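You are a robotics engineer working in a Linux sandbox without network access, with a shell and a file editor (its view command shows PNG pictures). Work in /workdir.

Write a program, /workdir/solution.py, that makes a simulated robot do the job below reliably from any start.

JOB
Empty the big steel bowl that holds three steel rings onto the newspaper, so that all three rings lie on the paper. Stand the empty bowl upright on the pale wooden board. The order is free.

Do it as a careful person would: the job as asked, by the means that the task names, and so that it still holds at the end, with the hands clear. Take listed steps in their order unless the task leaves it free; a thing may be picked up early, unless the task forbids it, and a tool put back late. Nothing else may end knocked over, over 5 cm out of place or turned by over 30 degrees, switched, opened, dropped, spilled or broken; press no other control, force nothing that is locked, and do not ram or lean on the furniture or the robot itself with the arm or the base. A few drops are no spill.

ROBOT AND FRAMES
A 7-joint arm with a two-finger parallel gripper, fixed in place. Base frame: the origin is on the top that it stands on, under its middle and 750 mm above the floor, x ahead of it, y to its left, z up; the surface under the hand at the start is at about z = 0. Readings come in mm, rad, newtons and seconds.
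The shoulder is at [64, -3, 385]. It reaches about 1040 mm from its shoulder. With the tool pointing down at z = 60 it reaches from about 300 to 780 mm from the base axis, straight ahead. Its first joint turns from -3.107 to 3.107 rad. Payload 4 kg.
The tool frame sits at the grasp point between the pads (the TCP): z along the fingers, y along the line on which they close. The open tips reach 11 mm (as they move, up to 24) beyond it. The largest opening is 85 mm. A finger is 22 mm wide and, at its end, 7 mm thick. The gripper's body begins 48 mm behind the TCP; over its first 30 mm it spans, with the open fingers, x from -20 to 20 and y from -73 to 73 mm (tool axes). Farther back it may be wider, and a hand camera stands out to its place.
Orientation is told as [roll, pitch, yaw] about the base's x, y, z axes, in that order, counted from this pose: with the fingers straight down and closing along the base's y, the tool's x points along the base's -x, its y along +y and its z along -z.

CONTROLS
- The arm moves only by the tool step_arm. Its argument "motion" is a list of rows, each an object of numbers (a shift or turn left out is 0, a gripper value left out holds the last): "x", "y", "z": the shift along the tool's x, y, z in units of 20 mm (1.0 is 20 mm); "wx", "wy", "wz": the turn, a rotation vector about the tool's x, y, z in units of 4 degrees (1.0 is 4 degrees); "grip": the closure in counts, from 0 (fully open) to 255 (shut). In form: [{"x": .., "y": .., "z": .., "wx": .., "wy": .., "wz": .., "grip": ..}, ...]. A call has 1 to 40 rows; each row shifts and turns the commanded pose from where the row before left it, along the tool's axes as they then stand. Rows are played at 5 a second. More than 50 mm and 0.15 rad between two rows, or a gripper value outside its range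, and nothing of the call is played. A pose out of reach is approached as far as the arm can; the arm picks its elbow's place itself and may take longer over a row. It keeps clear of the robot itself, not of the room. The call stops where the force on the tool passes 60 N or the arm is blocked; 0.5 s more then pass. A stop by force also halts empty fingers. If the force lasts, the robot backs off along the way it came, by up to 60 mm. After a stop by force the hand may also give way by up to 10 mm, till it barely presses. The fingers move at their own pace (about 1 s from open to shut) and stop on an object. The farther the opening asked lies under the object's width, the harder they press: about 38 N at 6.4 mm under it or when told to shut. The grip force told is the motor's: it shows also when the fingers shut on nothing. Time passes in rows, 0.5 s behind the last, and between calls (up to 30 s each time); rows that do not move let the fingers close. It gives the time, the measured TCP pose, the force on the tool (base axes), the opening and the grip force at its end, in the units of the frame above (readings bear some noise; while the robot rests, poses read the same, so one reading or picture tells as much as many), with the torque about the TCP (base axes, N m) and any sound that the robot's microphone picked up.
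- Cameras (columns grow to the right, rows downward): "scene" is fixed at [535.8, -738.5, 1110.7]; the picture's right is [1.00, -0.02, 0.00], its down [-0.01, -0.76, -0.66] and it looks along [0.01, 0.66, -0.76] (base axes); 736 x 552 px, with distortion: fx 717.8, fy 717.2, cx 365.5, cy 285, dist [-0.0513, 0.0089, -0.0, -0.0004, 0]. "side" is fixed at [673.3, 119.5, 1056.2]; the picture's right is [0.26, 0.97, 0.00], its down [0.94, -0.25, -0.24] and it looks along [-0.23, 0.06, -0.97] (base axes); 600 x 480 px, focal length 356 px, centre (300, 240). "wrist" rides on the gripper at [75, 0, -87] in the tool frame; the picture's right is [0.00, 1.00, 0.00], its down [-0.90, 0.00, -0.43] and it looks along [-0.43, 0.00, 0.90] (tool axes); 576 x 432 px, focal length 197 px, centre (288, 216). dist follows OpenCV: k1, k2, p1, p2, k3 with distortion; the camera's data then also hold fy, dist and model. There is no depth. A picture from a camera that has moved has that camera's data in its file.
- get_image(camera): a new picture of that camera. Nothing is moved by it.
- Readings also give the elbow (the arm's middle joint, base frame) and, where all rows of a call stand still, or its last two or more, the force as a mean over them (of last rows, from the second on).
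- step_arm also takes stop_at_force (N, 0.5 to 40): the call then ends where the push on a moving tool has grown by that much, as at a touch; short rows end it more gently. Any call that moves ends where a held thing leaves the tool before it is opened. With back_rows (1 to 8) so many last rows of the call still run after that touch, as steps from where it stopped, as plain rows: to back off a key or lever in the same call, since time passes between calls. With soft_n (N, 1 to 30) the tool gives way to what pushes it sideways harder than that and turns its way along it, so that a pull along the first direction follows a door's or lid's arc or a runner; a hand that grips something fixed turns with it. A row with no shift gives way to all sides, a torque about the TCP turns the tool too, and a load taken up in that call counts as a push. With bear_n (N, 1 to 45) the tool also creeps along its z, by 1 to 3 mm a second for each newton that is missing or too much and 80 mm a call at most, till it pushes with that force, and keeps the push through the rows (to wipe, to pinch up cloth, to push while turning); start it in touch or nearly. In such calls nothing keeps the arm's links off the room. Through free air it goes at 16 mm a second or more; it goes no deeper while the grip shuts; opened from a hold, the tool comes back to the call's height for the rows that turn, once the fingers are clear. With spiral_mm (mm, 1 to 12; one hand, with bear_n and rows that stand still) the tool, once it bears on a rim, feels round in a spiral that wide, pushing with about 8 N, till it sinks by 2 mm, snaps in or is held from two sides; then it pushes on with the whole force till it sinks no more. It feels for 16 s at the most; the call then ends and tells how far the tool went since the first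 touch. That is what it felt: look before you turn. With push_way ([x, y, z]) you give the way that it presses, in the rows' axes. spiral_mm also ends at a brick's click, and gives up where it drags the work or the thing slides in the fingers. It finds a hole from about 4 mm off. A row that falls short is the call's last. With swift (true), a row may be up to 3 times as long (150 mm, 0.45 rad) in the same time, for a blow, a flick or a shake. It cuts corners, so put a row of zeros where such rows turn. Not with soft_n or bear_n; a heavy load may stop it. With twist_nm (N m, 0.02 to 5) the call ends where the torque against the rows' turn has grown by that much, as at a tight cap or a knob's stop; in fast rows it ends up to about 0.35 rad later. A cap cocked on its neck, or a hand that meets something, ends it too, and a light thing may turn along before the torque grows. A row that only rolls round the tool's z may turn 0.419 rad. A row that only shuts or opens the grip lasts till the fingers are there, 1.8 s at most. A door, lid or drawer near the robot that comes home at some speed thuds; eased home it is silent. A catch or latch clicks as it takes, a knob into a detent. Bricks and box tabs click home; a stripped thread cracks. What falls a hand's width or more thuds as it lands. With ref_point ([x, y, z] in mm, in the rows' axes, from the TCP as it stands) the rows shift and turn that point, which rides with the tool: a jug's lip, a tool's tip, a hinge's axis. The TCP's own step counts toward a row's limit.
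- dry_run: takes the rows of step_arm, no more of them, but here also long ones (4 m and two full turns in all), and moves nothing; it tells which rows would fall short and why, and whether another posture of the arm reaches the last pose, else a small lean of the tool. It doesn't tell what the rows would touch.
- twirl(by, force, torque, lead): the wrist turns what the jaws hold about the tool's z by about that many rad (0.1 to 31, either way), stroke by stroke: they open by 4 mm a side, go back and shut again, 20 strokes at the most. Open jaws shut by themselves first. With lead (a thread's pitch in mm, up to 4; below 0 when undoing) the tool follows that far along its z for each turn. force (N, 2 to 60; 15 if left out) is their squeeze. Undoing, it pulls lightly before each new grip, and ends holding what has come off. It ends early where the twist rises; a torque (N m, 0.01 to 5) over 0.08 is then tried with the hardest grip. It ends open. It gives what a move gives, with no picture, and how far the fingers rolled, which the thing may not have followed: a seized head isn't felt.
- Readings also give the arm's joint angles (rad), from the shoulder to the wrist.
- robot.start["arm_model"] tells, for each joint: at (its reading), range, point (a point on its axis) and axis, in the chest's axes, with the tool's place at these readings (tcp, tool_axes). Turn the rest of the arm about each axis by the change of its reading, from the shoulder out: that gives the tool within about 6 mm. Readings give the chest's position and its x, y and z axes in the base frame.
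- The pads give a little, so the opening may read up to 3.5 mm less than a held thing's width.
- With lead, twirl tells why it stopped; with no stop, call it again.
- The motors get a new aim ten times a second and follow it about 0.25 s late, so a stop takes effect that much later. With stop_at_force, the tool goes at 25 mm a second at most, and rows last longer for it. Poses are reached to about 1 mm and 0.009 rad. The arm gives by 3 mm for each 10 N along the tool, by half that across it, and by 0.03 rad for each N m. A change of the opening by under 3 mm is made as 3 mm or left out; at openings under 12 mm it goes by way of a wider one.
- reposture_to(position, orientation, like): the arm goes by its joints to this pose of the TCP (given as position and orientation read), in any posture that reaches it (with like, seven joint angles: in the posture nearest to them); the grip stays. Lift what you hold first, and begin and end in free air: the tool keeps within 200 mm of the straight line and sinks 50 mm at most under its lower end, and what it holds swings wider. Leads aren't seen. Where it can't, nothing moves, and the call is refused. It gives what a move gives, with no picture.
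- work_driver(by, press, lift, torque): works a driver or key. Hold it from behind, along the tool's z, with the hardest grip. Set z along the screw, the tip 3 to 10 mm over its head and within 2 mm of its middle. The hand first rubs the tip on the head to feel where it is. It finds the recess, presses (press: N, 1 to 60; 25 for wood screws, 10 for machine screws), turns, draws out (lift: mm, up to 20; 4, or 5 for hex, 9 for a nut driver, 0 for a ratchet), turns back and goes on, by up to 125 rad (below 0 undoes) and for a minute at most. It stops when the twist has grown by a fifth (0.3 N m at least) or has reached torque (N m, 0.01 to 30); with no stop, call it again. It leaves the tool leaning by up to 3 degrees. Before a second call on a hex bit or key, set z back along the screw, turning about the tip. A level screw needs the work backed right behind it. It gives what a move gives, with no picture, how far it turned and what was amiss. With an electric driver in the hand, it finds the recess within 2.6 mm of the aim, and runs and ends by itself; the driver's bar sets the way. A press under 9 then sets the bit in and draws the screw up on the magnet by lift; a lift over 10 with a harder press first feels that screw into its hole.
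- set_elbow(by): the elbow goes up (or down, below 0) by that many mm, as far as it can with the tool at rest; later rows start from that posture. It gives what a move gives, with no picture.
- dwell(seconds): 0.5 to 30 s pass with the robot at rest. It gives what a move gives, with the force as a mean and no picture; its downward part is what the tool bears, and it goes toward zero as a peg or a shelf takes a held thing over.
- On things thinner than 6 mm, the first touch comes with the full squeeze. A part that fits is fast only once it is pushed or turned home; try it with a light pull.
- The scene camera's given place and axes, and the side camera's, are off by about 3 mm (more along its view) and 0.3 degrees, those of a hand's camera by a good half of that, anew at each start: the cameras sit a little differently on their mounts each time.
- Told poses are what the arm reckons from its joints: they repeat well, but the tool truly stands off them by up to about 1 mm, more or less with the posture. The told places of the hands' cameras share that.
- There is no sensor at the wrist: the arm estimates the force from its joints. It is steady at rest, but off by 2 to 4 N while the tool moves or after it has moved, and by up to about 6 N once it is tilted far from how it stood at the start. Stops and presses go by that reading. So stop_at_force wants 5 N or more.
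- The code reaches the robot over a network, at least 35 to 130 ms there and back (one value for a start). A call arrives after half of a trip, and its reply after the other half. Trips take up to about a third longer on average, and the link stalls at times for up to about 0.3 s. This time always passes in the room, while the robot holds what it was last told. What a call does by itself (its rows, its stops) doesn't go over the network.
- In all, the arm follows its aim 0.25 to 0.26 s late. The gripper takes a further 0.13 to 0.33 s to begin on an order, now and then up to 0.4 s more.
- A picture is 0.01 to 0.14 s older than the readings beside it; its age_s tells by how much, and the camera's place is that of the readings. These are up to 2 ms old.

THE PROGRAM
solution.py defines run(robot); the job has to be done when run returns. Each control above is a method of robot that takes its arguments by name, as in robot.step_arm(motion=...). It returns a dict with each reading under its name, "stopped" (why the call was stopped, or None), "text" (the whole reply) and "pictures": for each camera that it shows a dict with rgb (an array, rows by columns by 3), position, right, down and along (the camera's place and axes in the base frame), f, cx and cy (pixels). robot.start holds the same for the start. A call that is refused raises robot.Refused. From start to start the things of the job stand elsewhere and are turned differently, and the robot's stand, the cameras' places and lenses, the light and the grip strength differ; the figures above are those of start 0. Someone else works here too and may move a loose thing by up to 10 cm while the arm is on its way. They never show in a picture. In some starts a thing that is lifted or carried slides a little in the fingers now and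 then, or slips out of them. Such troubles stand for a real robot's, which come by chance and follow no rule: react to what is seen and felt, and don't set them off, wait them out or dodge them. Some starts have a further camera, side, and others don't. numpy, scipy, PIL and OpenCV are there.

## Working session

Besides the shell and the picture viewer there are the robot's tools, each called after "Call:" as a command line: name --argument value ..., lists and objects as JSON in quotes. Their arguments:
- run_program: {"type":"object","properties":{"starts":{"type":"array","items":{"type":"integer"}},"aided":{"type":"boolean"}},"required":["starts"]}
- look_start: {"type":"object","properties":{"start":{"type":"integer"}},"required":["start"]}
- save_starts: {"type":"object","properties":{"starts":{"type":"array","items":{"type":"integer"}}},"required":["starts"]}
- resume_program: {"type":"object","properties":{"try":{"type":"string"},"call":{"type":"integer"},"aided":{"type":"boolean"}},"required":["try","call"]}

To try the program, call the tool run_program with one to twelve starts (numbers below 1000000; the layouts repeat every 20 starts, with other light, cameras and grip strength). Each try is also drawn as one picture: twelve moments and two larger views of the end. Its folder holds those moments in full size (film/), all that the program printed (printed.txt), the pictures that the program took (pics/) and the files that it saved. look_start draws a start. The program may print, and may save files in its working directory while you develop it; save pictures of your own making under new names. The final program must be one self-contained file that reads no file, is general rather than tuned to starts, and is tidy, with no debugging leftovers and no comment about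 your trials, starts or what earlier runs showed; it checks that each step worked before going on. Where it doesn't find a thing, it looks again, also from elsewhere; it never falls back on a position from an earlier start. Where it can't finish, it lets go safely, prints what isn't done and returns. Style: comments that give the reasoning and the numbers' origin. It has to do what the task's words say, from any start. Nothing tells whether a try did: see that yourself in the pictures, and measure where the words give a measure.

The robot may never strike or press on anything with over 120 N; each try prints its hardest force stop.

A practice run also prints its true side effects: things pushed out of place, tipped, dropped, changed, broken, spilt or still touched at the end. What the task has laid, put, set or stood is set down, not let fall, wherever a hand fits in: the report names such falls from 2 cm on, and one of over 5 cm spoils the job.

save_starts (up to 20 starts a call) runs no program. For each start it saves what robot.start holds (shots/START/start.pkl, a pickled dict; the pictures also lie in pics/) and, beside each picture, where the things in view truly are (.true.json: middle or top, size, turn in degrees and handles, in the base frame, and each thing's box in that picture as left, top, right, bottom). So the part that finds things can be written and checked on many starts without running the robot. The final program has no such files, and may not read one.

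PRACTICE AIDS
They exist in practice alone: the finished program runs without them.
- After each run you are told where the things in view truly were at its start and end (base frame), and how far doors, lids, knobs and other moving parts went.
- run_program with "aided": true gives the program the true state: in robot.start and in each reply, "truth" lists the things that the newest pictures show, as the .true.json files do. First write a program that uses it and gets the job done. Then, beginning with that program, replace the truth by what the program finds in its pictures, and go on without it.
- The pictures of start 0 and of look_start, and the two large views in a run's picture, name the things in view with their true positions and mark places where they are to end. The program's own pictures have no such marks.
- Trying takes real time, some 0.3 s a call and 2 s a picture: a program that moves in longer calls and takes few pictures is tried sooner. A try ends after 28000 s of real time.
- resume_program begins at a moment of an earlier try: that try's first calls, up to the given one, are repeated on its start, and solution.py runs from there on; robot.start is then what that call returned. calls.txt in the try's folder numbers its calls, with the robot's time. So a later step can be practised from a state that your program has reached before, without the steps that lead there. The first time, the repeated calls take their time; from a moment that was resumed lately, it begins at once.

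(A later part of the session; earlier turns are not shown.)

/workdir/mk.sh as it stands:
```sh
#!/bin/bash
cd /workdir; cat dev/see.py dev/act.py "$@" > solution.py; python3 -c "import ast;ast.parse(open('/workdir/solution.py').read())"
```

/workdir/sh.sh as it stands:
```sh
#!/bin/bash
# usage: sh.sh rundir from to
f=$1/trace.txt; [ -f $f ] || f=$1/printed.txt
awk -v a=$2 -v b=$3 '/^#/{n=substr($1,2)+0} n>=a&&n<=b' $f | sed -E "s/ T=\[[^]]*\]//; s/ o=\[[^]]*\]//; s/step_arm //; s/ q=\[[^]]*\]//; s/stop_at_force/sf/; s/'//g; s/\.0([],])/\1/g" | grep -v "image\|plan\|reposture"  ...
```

Call:
run_program --starts '[20,21,23,25,26,27,28,29]' --aided true

```text
start 20: the program ran to its end; ended at 201 s after 131 calls; force stops 0; side effects: none; picture: runs/015_start20/film.png
truly, at the start (base frame, mm): small ring form middle [746.0, 91.0, 17.0], turned 109.0 degrees; newspaper sheet middle [509.0, -120.0, 0.0], its own corners [[300.0, -113.0, 0.0], [538.0, -327.0, 1.0], [718.0, -127.0, 0.0], [481.0, 87.0, 1.0]], 100% lying open; middle ring form middle [766.0, 16.0, 17.0], turned 109.0 degrees; big ring form middle [694.0, 32.0, 17.0], turned 109.0 degrees; big steel bowl middle [730.0, 49.0, 30.0], turned 109.0 degrees; drying board top [548.0, 332.0, 12.0], turned 121.0 degrees; wheel head middle [711.0, -314.0, 65.0], turned to 0.0 degrees (shut 0.0, open 360.0); banding wheel middle [711.0, -314.0, 23.0], turned -45.0 degrees
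truly, at the end (base frame, mm): small ring form middle [510.0, -173.0, 13.0], turned 52.0 degrees; newspaper sheet middle [509.0, -120.0, 0.0], its own corners [[300.0, -113.0, 0.0], [538.0, -327.0, 1.0], [718.0, -127.0, 0.0], [481.0, 87.0, 1.0]], 100% lying open; middle ring form middle [564.0, -119.0, 13.0], turned 51.0 degrees; big ring form middle [458.0, -110.0, 13.0], turned 16.0 degrees; big steel bowl middle [543.0, 329.0, 42.0], turned 132.0 degrees; drying board top [548.0, 332.0, 12.0], turned 121.0 degrees; small clay slab middle [299.0, 167.0, 24.0]; large clay slab middle [288.0, 181.0, 11.0]; wide steel plate middle [280.0, 175.0, 10.0], turned -45.0 degrees; wheel head middle [711.0, -314.0, 65.0], turned to 0.0 degrees (shut 0.0, open 360.0)
truly, parts that move: wheel head turns from 0 (shut) to 360 (open) degrees: 0 at the start, 0 to 0 on the way, 0 at the end
Looking again: the load slipped out of the fingers.
Done: the three rings lie on the paper and the empty bowl stands on the board.

start 21: the program ran to its end; ended at 193 s after 132 calls; force stops 0; side effects: none; picture: runs/015_start21/film.png
truly, at the start (base frame, mm): small ring form middle [765.0, 51.0, 17.0], turned 33.0 degrees; newspaper sheet middle [509.0, -120.0, 0.0], its own corners [[300.0, -113.0, 0.0], [538.0, -327.0, 1.0], [718.0, -127.0, 0.0], [481.0, 87.0, 1.0]], 100% lying open; middle ring form middle [697.0, 12.0, 17.0], turned 33.0 degrees; big ring form middle [694.0, 85.0, 17.0], turned 33.0 degrees; big steel bowl middle [721.0, 55.0, 30.0], turned 33.0 degrees; drying board top [576.0, 280.0, 12.0], turned -45.0 degrees; wheel head middle [711.0, -314.0, 65.0], turned to 0.0 degrees (shut 0.0, open 360.0); banding wheel middle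 [711.0, -314.0, 23.0], turned -45.0 degrees
truly, at the end (base frame, mm): small ring form middle [452.0, -108.0, 13.0], turned -3.0 degrees; newspaper sheet middle [509.0, -120.0, 0.0], its own corners [[300.0, -113.0, 0.0], [538.0, -327.0, 1.0], [718.0, -127.0, 0.0], [480.0, 87.0, 1.0]], 100% lying open; middle ring form middle [500.0, -174.0, 13.0], turned -25.0 degrees; big ring form middle [566.0, -111.0, 13.0], turned -25.0 degrees; big steel bowl middle [568.0, 274.0, 42.0], turned 50.0 degrees; drying board top [576.0, 280.0, 12.0], turned -45.0 degrees; small clay slab middle [299.0, 167.0, 24.0]; large clay slab middle [288.0, 181.0, 11.0]; wide steel plate middle [280.0, 175.0, 10.0], turned -45.0 degrees; wheel head middle [711.0, -314.0, 65.0], turned to 0.0 degrees (shut 0.0, open 360.0)
truly, parts that move: wheel head turns from 0 (shut) to 360 (open) degrees: 0 at the start, 0 to 0 on the way, 0 at the end
Looking again: the load slipped out of the fingers.
Done: the three rings lie on the paper and the empty bowl stands on the board.

start 23: the program ran to its end; ended at 192 s after 132 calls; force stops 0; side effects: none; picture: runs/015_start23/film.png
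truly, at the start (base frame, mm): small ring form middle [733.0, 41.0, 17.0], turned -45.0 degrees; newspaper sheet middle [474.0, -85.0, 0.0], its own corners [[265.0, -78.0, 0.0], [502.0, -292.0, 1.0], [683.0, -91.0, 0.0], [445.0, 123.0, 1.0]], 100% lying open; middle ring form middle [682.0, 99.0, 17.0], turned -45.0 degrees; big ring form middle [753.0, 117.0, 17.0], turned -45.0 degrees; big steel bowl middle [728.0, 85.0, 30.0], turned -45.0 degrees; drying board top [576.0, 332.0, 12.0], turned -44.0 degrees; wheel head middle [675.0, -279.0, 65.0], turned to 0.0 degrees (shut 0.0, open 360.0); chalk powder bowl middle [817.0, -88.0, 18.0], turned -45.0 degrees; ball stylus middle [903.0, 33.0, 79.0], turned -45.0 degrees; banding wheel middle [675.0, -279.0, 23.0], turned -45.0 degrees
truly, at the end (base frame, mm): small ring form middle [465.0, -140.0, 13.0], turned -95.0 degrees; newspaper sheet middle [474.0, -85.0, 0.0], its own corners [[265.0, -78.0, 0.0], [502.0, -292.0, 1.0], [683.0, -91.0, 0.0], [445.0, 123.0, 1.0]], 100% lying open; middle ring form middle [420.0, -79.0, 13.0], turned -118.0 degrees; big ring form middle [528.0, -87.0, 13.0], turned -127.0 degrees; big steel bowl middle [578.0, 324.0, 42.0], turned -35.0 degrees; drying board top [576.0, 332.0, 12.0], turned -44.0 degrees; wheel head middle [675.0, -279.0, 65.0], turned to 0.0 degrees (shut 0.0, open 360.0); small clay slab middle [264.0, 202.0, 24.0]; large clay slab middle [253.0, 216.0, 11.0]
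truly, parts that move: wheel head turns from 0 (shut) to 360 (open) degrees: 0 at the start, 0 to 0 on the way, 0 at the end
Looking again: the load slipped out of the fingers.
Done: the three rings lie on the paper and the empty bowl stands on the board.

start 25: the program ran to its end; ended at 217 s after 137 calls; force stops 0; side effects: none; picture: runs/015_start25/film.png
truly, at the start (base frame, mm): small ring form middle [776.0, 59.0, 17.0], turned -67.0 degrees; newspaper sheet middle [509.0, -120.0, 0.0], its own corners [[300.0, -113.0, 0.0], [538.0, -328.0, 1.0], [718.0, -127.0, 0.0], [481.0, 87.0, 1.0]], 100% lying open; middle ring form middle [751.0, 133.0, 17.0], turned -67.0 degrees; big ring form middle [823.0, 123.0, 17.0], turned -67.0 degrees; big steel bowl middle [788.0, 103.0, 30.0], turned -67.0 degrees; drying board top [576.0, 279.0, 12.0], turned -45.0 degrees; small clay slab middle [300.0, 167.0, 24.0]; large clay slab middle [288.0, 181.0, 11.0]; wide steel plate middle [280.0, 174.0, 10.0], turned -45.0 degrees; drying board middle [576.0, 279.0, 6.0], turned -45.0 degrees; clay scrap middle [218.0, 443.0, 7.0]; clay spatula middle [185.0, 449.0, 24.0], turned 46.0 degrees; deep steel plate middle [259.0, 537.0, 12.0], turned -45.0 degrees; rough clay lump middle [332.0, 600.0, 37.0]; clay ball middle [181.0, 521.0, 21.0]; small steel bowl middle [49.0, 330.0, 18.0], turned -45.0 degrees
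truly, at the end (base frame, mm): small ring form middle [498.0, -169.0, 13.0], turned -101.0 degrees; newspaper sheet middle [509.0, -120.0, 0.0], its own corners [[300.0, -113.0, 0.0], [538.0, -328.0, 1.0], [718.0, -127.0, 0.0], [481.0, 87.0, 1.0]], 100% lying open; middle ring form middle [460.0, -98.0, 13.0], turned -131.0 degrees; big ring form middle [565.0, -114.0, 13.0], turned -144.0 degrees; big steel bowl middle [572.0, 273.0, 42.0], turned -46.0 degrees; drying board top [576.0, 279.0, 12.0], turned -45.0 degrees; small clay slab middle [300.0, 167.0, 24.0]; large clay slab middle [288.0, 181.0, 11.0]; wide steel plate middle [280.0, 174.0, 10.0], turned -45.0 degrees; wheel head middle [711.0, -315.0, 65.0], turned to 0.0 degrees (shut 0.0, open 360.0)
truly, parts that move: wheel head turns from 0 (shut) to 360 (open) degrees: 0 at the start, 0 to 0 on the way, 0 at the end
Looking again: the load slipped out of the fingers.
Done: the three rings lie on the paper and the empty bowl stands on the board.

start 26: the program ran to its end; ended at 473 s after 331 calls; force stops 0; side effects: none; picture: runs/015_start26/film.png
truly, at the start (base frame, mm): small ring form middle [845.0, 104.0, 17.0], turned 133.0 degrees; newspaper sheet middle [544.0, -156.0, 0.0], its own corners [[335.0, -149.0, 0.0], [573.0, -363.0, 1.0], [754.0, -162.0, 0.0], [516.0, 52.0, 1.0]], 100% lying open; middle ring form middle [895.0, 43.0, 17.0], turned 133.0 degrees; big ring form middle [823.0, 29.0, 17.0], turned 133.0 degrees; big steel bowl middle [849.0, 59.0, 30.0], turned 133.0 degrees; drying board top [591.0, 313.0, 12.0], turned -40.0 degrees; small clay slab middle [335.0, 131.0, 24.0]; large clay slab middle [324.0, 145.0, 11.0]; wide steel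 plate middle [315.0, 139.0, 10.0], turned -45.0 degrees; drying board middle [591.0, 313.0, 6.0], turned -40.0 degrees; clay scrap middle [254.0, 408.0, 7.0]; clay spatula middle [220.0, 414.0, 24.0], turned 46.0 degrees
truly, at the end (base frame, mm): small ring form middle [597.0, -155.0, 13.0], turned 70.0 degrees; newspaper sheet middle [544.0, -156.0, 0.0], its own corners [[335.0, -149.0, 0.0], [573.0, -363.0, 1.0], [754.0, -162.0, 0.0], [516.0, 52.0, 1.0]], 100% lying open; middle ring form middle [635.0, 272.0, 43.0], turned -141.0 degrees; big ring form middle [533.0, -213.0, 13.0], turned 70.0 degrees; big steel bowl middle [589.0, 307.0, 42.0], turned 153.0 degrees; drying board top [591.0, 313.0, 12.0], turned -40.0 degrees; small clay slab middle [335.0, 131.0, 24.0]; large clay slab middle [324.0, 145.0, 11.0]; wide steel plate middle [315.0, 139.0, 10.0], turned -45.0 degrees
truly, parts that move: wheel head turns from 0 (shut) to 360 (open) degrees: 0 at the start, 0 to 0 on the way, 0 at the end
Looking again: the load slipped out of the fingers.
Looking again: the hand met something above the ring.
Looking again: a ring is not to be found.
Looking again: the hand met something above the ring.
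Looking again: the hand met something above the ring.
Looking again: the hand met something above the ring.
Looking again: a ring is not to be found.
Looking again: the hand met something above the ring.
Looking again: a ring is not to be found.
Looking again: the hand met something above the ring.
Looking again: a ring is not to be found.
Looking again: the hand met something above the ring.
Looking again: a ring is not to be found.
Not done: 2 of 3 rings were seen to lie on the paper, and the bowl was seen to stand on the board.

start 27: the program ran to its end; ended at 203 s after 142 calls; force stops 0; side effects: none; picture: runs/015_start27/film.png
truly, at the start (base frame, mm): small ring form middle [809.0, 110.0, 17.0], turned 63.0 degrees; newspaper sheet middle [509.0, -120.0, 0.0], its own corners [[300.0, -113.0, 0.0], [538.0, -328.0, 1.0], [718.0, -127.0, 0.0], [481.0, 87.0, 1.0]], 100% lying open; middle ring form middle [769.0, 43.0, 17.0], turned 63.0 degrees; big ring form middle [730.0, 106.0, 17.0], turned 63.0 degrees; big steel bowl middle [768.0, 92.0, 30.0], turned 63.0 degrees; drying board top [576.0, 279.0, 12.0], turned -45.0 degrees; wheel head middle [711.0, -315.0, 65.0], turned to 0.0 degrees (shut 0.0, open 360.0); banding wheel middle [711.0, -315.0, 23.0], turned -45.0 degrees
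truly, at the end (base frame, mm): small ring form middle [563.0, -130.0, 13.0], turned 11.0 degrees; newspaper sheet middle [509.0, -120.0, 0.0], its own corners [[300.0, -114.0, 0.0], [538.0, -328.0, 1.0], [718.0, -127.0, 0.0], [481.0, 87.0, 1.0]], 100% lying open; middle ring form middle [501.0, -178.0, 13.0], turned -16.0 degrees; big ring form middle [461.0, -95.0, 13.0], turned 172.0 degrees; big steel bowl middle [573.0, 273.0, 42.0], turned 86.0 degrees; drying board top [576.0, 279.0, 12.0], turned -45.0 degrees; small clay slab middle [300.0, 167.0, 24.0]; large clay slab middle [288.0, 181.0, 11.0]; wide steel plate middle [280.0, 174.0, 10.0], turned -45.0 degrees; wheel head middle [711.0, -315.0, 65.0], turned to 0.0 degrees (shut 0.0, open 360.0)
truly, parts that move: wheel head turns from 0 (shut) to 360 (open) degrees: 0 at the start, 0 to 0 on the way, 0 at the end
Looking again: the load slipped out of the fingers.
Done: the three rings lie on the paper and the empty bowl stands on the board.

start 28: the program ran to its end; ended at 204 s after 145 calls; force stops 0; side effects: none; picture: runs/015_start28/film.png
truly, at the start (base frame, mm): small ring form middle [798.0, 28.0, 17.0], turned 55.0 degrees; newspaper sheet middle [545.0, -155.0, 0.0], its own corners [[335.0, -149.0, 0.0], [573.0, -363.0, 1.0], [754.0, -162.0, 0.0], [516.0, 52.0, 1.0]], 100% lying open; middle ring form middle [749.0, -33.0, 17.0], turned 55.0 degrees; big ring form middle [720.0, 35.0, 17.0], turned 55.0 degrees; big steel bowl middle [755.0, 16.0, 30.0], turned 55.0 degrees; drying board top [612.0, 244.0, 12.0], turned -45.0 degrees; wheel head middle [746.0, -350.0, 65.0], turned to 0.0 degrees (shut 0.0, open 360.0); small clay slab middle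 [335.0, 132.0, 24.0]; banding wheel middle [746.0, -350.0, 23.0], turned -45.0 degrees; large clay slab middle [324.0, 146.0, 11.0]; wide steel plate middle [315.0, 139.0, 10.0], turned -45.0 degrees; chalk powder bowl middle [887.0, -159.0, 18.0], turned -45.0 degrees; drying board middle [612.0, 244.0, 6.0], turned -45.0 degrees
truly, at the end (base frame, mm): small ring form middle [492.0, -143.0, 13.0], turned 1.0 degrees; newspaper sheet middle [545.0, -155.0, 0.0], its own corners [[335.0, -149.0, 0.0], [573.0, -363.0, 1.0], [754.0, -162.0, 0.0], [516.0, 52.0, 1.0]], 100% lying open; middle ring form middle [599.0, -143.0, 13.0], turned -3.0 degrees; big ring form middle [538.0, -211.0, 13.0], turned -34.0 degrees; big steel bowl middle [611.0, 238.0, 42.0], turned 74.0 degrees; drying board top [612.0, 244.0, 12.0], turned -45.0 degrees; small clay slab middle [335.0, 132.0, 24.0]; large clay slab middle [324.0, 146.0, 11.0]; wide steel plate middle [315.0, 139.0, 10.0], turned -45.0 degrees
truly, parts that move: wheel head turns from 0 (shut) to 360 (open) degrees: 0 at the start, 0 to 0 on the way, 0 at the end
Looking again: the load slipped out of the fingers.
Done: the three rings lie on the paper and the empty bowl stands on the board.

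start 29: the program ran to its end; ended at 211 s after 142 calls; force stops 0; side effects: none; picture: runs/015_start29/film.png
truly, at the start (base frame, mm): small ring form middle [771.0, 102.0, 17.0], turned 46.0 degrees; newspaper sheet middle [474.0, -85.0, 0.0], its own corners [[265.0, -78.0, 0.0], [502.0, -292.0, 1.0], [683.0, -92.0, 0.0], [445.0, 123.0, 1.0]], 100% lying open; middle ring form middle [713.0, 50.0, 17.0], turned 46.0 degrees; big ring form middle [694.0, 121.0, 17.0], turned 46.0 degrees; big steel bowl middle [726.0, 97.0, 30.0], turned 46.0 degrees; drying board top [571.0, 302.0, 12.0], turned -44.0 degrees; drying board middle [571.0, 302.0, 6.0], turned -44.0 degrees; small clay slab middle [264.0, 202.0, 24.0]; large clay slab middle [253.0, 216.0, 11.0]; wide steel plate middle [244.0, 210.0, 10.0], turned -45.0 degrees; clay scrap middle [183.0, 479.0, 7.0]; clay spatula middle [150.0, 485.0, 24.0], turned 46.0 degrees; rough clay lump middle [297.0, 636.0, 37.0]; deep steel plate middle [224.0, 572.0, 12.0], turned -45.0 degrees
truly, at the end (base frame, mm): small ring form middle [420.0, -73.0, 13.0], turned -7.0 degrees; newspaper sheet middle [474.0, -85.0, 0.0], its own corners [[265.0, -78.0, 0.0], [502.0, -292.0, 1.0], [683.0, -92.0, 0.0], [445.0, 123.0, 1.0]], 100% lying open; middle ring form middle [467.0, -140.0, 13.0], turned -17.0 degrees; big ring form middle [527.0, -73.0, 13.0], turned -11.0 degrees; big steel bowl middle [566.0, 295.0, 42.0], turned 66.0 degrees; drying board top [571.0, 302.0, 12.0], turned -44.0 degrees; wheel head middle [675.0, -279.0, 65.0], turned to 0.0 degrees (shut 0.0, open 360.0); small clay slab middle [264.0, 202.0, 24.0]; large clay slab middle [253.0, 216.0, 11.0];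 wide steel plate middle [244.0, 210.0, 10.0], turned -45.0 degrees
truly, parts that move: wheel head turns from 0 (shut) to 360 (open) degrees: 0 at the start, 0 to 0 on the way, 0 at the end
Looking again: the load slipped out of the fingers.
Done: the three rings lie on the paper and the empty bowl stands on the board.
```

```bash
cd /workdir && python3 dev/audit.py 015 | cut -c1-900; ./sh.sh runs/015_start26 38 100 170 | cut -c1-170
```

```text
015_start20 DONE  52/z13/t0 55/z13/t0 53/z13/t0 bowl 6/z42/t0 maxF 4 bowl 0.38 board 0.43 paper 0.93 ring 0.64
      dropped on purpose at [599.6, 87.4, 91.8]; >the load slipped out of the fingers.
015_start21 DONE  58/z13/t0 55/z13/t0 57/z14/t0 bowl 10/z42/t0 maxF 4 bowl 0.36 board 0.55 paper 0.86 ring 0.69
      dropped on purpose at [546.2, 146.4, 92.5]; >the load slipped out of the fingers.; #19 held touch z=92
015_start23 DONE  54/z13/t0 54/z14/t0 56/z13/t0 bowl 8/z42/t0 maxF 5 bowl 0.41 board 0.40 paper 0.89 ring 0.72
      dropped on purpose at [522.6, 223.3, 90.6]; >the load slipped out of the fingers.; #19 held touch z=90
015_start25 DONE  56/z14/t0 54/z14/t0 50/z14/t0 bowl 8/z42/t0 maxF 5 bowl 0.38 board 0.49 paper 0.83 ring 0.65
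      dropped on purpose at [591.9, 237.4, 116.4]; >the load slipped out of the fingers.
015_start26 NOT DONE  58/z13/t0 438/z43/t90 53/z14/t0 bowl 7/z42/t0 maxF 5 bowl 0.40 board 0.47 paper 0.93 ring 0.43
      dropped on purpose at [601.6, 249.7, 116.9]; >the load slipped out of the fingers.; #58 touch(empty) [605, 281, 92]; >the hand met something above the ring.; #74 touch(empty) [603, 282, 55]; #83 ringtouch z=39; >a ring is not to be found.; #151 touch(empty) [627, 256, 93]; >the hand met something above the ring.; #164 touch(empty) [627, 256, 94]; >the hand met something above the ring.; #177 touch(empty) [628, 258, 94]; >the hand met something above the ring.; >a ring is not to be found.; #218 touch(empty) [627, 257, 94]; >the hand met something above the ring.; >a ring is not to be found.; #259 touch(empty) [627, 256, 94]; >the hand met something above the ring.; >a ring is not to be found.; #300 touch(empty) [629, 258, 93]; >the hand met something above the ring.; >a ring is not to be found.; Not done: 2 of 3 rings were seen to lie on the paper, and the bowl was seen to stand on 
015_start27 DONE  54/z13/t180 59/z13/t0 55/z14/t0 bowl 7/z42/t0 maxF 4 bowl 0.38 board 0.46 paper 0.91 ring 0.53
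      dropped on purpose at [548.5, 184.1, 115.7]; >the load slipped out of the fingers.; #72 held touch z=114; #74 MOVED big ring form by 80 to [490.0, 118.0, 13.0] tcp [549, 184, 113]
015_start28 DONE  56/z13/t0 55/z14/t0 54/z13/t0 bowl 6/z42/t0 maxF 3 bowl 0.37 board 0.45 paper 0.84 ring 0.66
      dropped on purpose at [582.2, 46.4, 115.6]; >the load slipped out of the fingers.; #70 ringtouch z=31
015_start29 DONE  54/z13/t0 55/z13/t0 55/z14/t0 bowl 9/z42/t0 maxF 5 bowl 0.37 board 0.40 paper 0.90 ring 0.50
      dropped on purpose at [504.1, 63.4, 68.0]; >the load slipped out of the fingers.
  saw find_rings ([639, 299] 41.0 28.0 0.79)
#39 {rows: 2} t=74.6 p=[615.5, 311.1, 70.3] F=[-0.6, 1.1, 1.3] op=19.6/0  
#40 {sf: 8, rows: 5} t=76.2 p=[615.6, 312.3, 46.4] F=[0.3, -1.4, 0.9] op=19.6/0  
#41 {rows: 2, g: 255} t=77.9 p=[615.6, 312.4, 46.6] F=[0.3, -1.4, 1.3] op=4.9/20  
#42 {rows: 6} t=79.7 p=[615.9, 312.3, 116.4] F=[0.1, -0.6, -1.9] op=4.9/20  
      TRUE middle ring form [639, 302, 99] 0
#43 {rows: 4} t=81.1 p=[601.4, 250.2, 117.2] F=[-0.6, 1.4, -1.1] op=4.9/20  
      TRUE middle ring form [623, 238, 99] 0
#44 {rows: 2, g: 200} t=82.6 p=[601.6, 249.7, 116.9] F=[0.1, 0.3, -0.6] op=18.0/0  
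      TRUE middle ring form [639, 278, 44] 90
#45 {rows: 2, g: 255} t=84.0 p=[601.6, 249.7, 116.9] F=[0.1, 0.2, -0.6] op=0.0/19  
      TRUE middle ring form [637, 276, 44] 90
  SAID dropped on purpose at [601.6, 249.7, 116.9]
  SAID Looking again: the load slipped out of the fingers.
#46 {rows: 2, g: 171} t=85.8 p=[601.6, 249.7, 116.8] F=[-0.1, 0.2, -0.6] op=28.1/0  
#47 {rows: 2, g: 0} t=87.9 p=[601.6, 249.7, 116.7] F=[0, 0.2, -0.5] op=85.1/0  
#48 {rows: 15} t=91.5 p=[459.1, -95.1, 188.3] F=[-0.5, 0.5, -0.2] op=85.1/0  
#50 {rows: 3} t=92.9 p=[516.6, -110.8, 190.6] F=[-3, -1.2, 1.6] op=85.1/0  
  saw paper ([543, -158] 2.41 [320, 270] 0.95) 
  saw find_rings 
#52 {rows: 16} t=97.3 p=[481.7, 290.2, 109] F=[0.2, -2.9, -0.3] op=85.1/0  
#54 {rows: 3} t=98.7 p=[534.1, 316.8, 108.1] F=[-0.9, -2.2, -1.2] op=85.1/0  
  saw bowl ([589, 302] 72.0 97.0 0.65) 
  saw find_rings ([573, 267] 41.0 35.0 0.93) ([572, 344] 41.0 21.0 0.78)
#56 {rows: 2, g: 195} t=101.5 p=[534.2, 316.6, 108] F=[-0.4, -2.6, -1] op=20.0/0  
#57 {rows: 7} t=103.6 p=[605.7, 280.1, 107.8] F=[-1.4, -0.7, 0] op=20.0/0  
#58 {sf: 8, rows: 7} t=105.5 p=[605.4, 280.7, 92.1] F=[-1.2, 0, 1.2] op=20.3/0 STOP stopped in row 7: the force on the tool changed by as much as was asked; the commanded
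      TRUE big ring form [571, 270, 29] 0
  SAID Looking again: the hand met something above the ring.
#59 {rows: 2} t=106.5 p=[606, 279.8, 108.1] F=[-1, -1.8, -0.9] op=20.0/0  
      TRUE middle ring form [633, 272, 43] 90
#60 {rows: 2, g: 0} t=108.6 p=[605.8, 280.1, 107.4] F=[-1, -1.6, -0.7] op=84.8/0  
#61 {rows: 16} t=112.4 p=[453.7, -93.9, 189.8] F=[-1.3, 1.8, -0.7] op=84.8/0  
#63 {rows: 3} t=113.9 p=[513.8, -111.5, 189.1] F=[-1.1, 0, 0.1] op=84.8/0  
  saw paper ([543, -158] 2.41 [320, 270] 0.95) 
  saw find_rings 
#65 {rows: 16} t=118.6 p=[483.3, 288.8, 108.5] F=[0.2, -1, 0] op=84.8/0  
#67 {rows: 3} t=119.9 p=[536.2, 316.5, 108.4] F=[-0.7, -0.7, -0.3] op=84.8/0  
  saw bowl ([591, 302] 72.0 97.0 0.64) 
  saw find_rings ([571, 267] 41.0 35.0 0.93) ([572, 345] 41.0 21.0 0.76)
#69 {rows: 2, g: 195} t=122.6 p=[536, 316, 108.5] F=[-0.5, -1.4, -0.5] op=19.6/0  
#70 {rows: 7} t=124.6 p=[602.4, 279.5, 107.3] F=[-1.6, 0.3, 1.2] op=19.6/0  
#71 {sf: 8, rows: 7} t=126.6 p=[602.6, 281.8, 76.7] F=[0.3, -0.1, 1.1] op=19.6/0  
  saw find_rings ([570, 268] 41.0 35.0 0.71)
#73 {rows: 2} t=127.8 p=[601.1, 281.8, 71.3] F=[1.1, 0.6, 2.5] op=19.6/0  
#74 {sf: 8, rows: 6} t=129.8 p=[602.8, 282, 54.9] F=[-0.3, 0.6, 0.5] op=19.6/0 STOP stopped in row 6: the force on the tool changed by as much as was asked; the commanded
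#75 {rows: 2, g: 255} t=131.5 p=[602, 281.1, 55] F=[-0.1, 0.4, -0.6] op=4.0/19  
#76 {rows: 5} t=133.1 p=[601.5, 281.3, 116.2] F=[0, -1.7, -1.1] op=4.0/19  
      TRUE middle ring form [635, 272, 43] 90
      TRUE big ring form [571, 270, 90] 0
#77 {rows: 10} t=135.7 p=[567.6, 102.9, 115.9] F=[0.7, 0.7, -0.5] op=4.0/19  
      TRUE big ring form [536, 99, 90] 0
#78 {rows: 3} t=137.1 p=[568.7, 103.2, 68.1] F=[-0.1, -1.9, 2.4] op=4.0/19  
      TRUE big ring form [536, 99, 42] 0
#79 {rows: 18} t=141.4 p=[548.3, -242.2, 68.8] F=[-1.4, 0.8, -0.5] op=4.0/19  
      TRUE big ring form [533, -213, 42] 0
  saw paper ([543, -155] 2.41 [320, 270] 0.94) 
#83 {sf: 6, rows: 13} t=145.1 p=[548.3, -241.7, 39] F=[0.6, 0.1, 0.8] op=4.0/19 STOP stopped in row 13: the force on the tool changed by as much as was asked; the command
      TRUE big ring form [533, -213, 13] 0
#84 {rows: 2, g: 195} t=146.6 p=[548.4, -241.7, 38.9] F=[0.5, 0.2, 0.6] op=20.0/0  
#85 {rows: 6} t=148.4 p=[548.6, -241.9, 108] F=[-0.7, -1.2, -1.3] op=20.0/0  
#86 {rows: 2, g: 0} t=150.4 p=[548.6, -242, 107.8] F=[-0.8, -1.2, -1.4] op=85.1/0  
#87 {rows: 15} t=154.1 p=[456.2, -94.6, 189.9] F=[-0.1, -3, -0.1] op=85.1/0  
#89 {rows: 3} t=155.6 p=[513.5, -111.6, 190.1] F=[-0.9, 0.1, 0.4] op=85.1/0  
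  saw paper ([543, -158] 2.41 [320, 270] 0.95) 
  saw find_rings ([532, -215] 25.0 35.0 0.8)
#91 {rows: 16} t=160.1 p=[483.6, 289.6, 105.9] F=[0.2, -3.1, 1.1] op=85.1/0  
#93 {rows: 3} t=161.7 p=[537.5, 315.6, 108.1] F=[-1.1, -1.2, 0.6] op=85.1/0  
  saw bowl ([587, 304] 72.0 97.0 0.61) 
  saw find_rings ([572, 345] 41.0 21.0 0.77)
#95 {rows: 2, g: 195} t=164.1 p=[537.6, 314.8, 109] F=[-1.6, -0.5, 0.1] op=20.3/0  
#96 {rows: 6} t=165.9 p=[554.7, 334.5, 108.7] F=[-1.1, 0.4, 0.5] op=20.3/0  
#97 {sf: 8, rows: 7} t=167.9 p=[555.1, 334.6, 77.6] F=[0.8, 0, 2] op=20.3/0  
  saw find_rings ([572, 345] 41.0 21.0 0.76)
#99 {rows: 2} t=169.1 p=[553.8, 335.4, 71] F=[0.1, -1.1, 2.4] op=20.3/0  
#100 {sf: 8, rows: 6} t=170.9 p=[554.4, 335.4, 45.5] F=[-0.7, -0.5, 1.3] op=20.3/0  
```

```bash
cd /workdir && ./mk.sh dev/wrap.py
```

```text
(no output)
```

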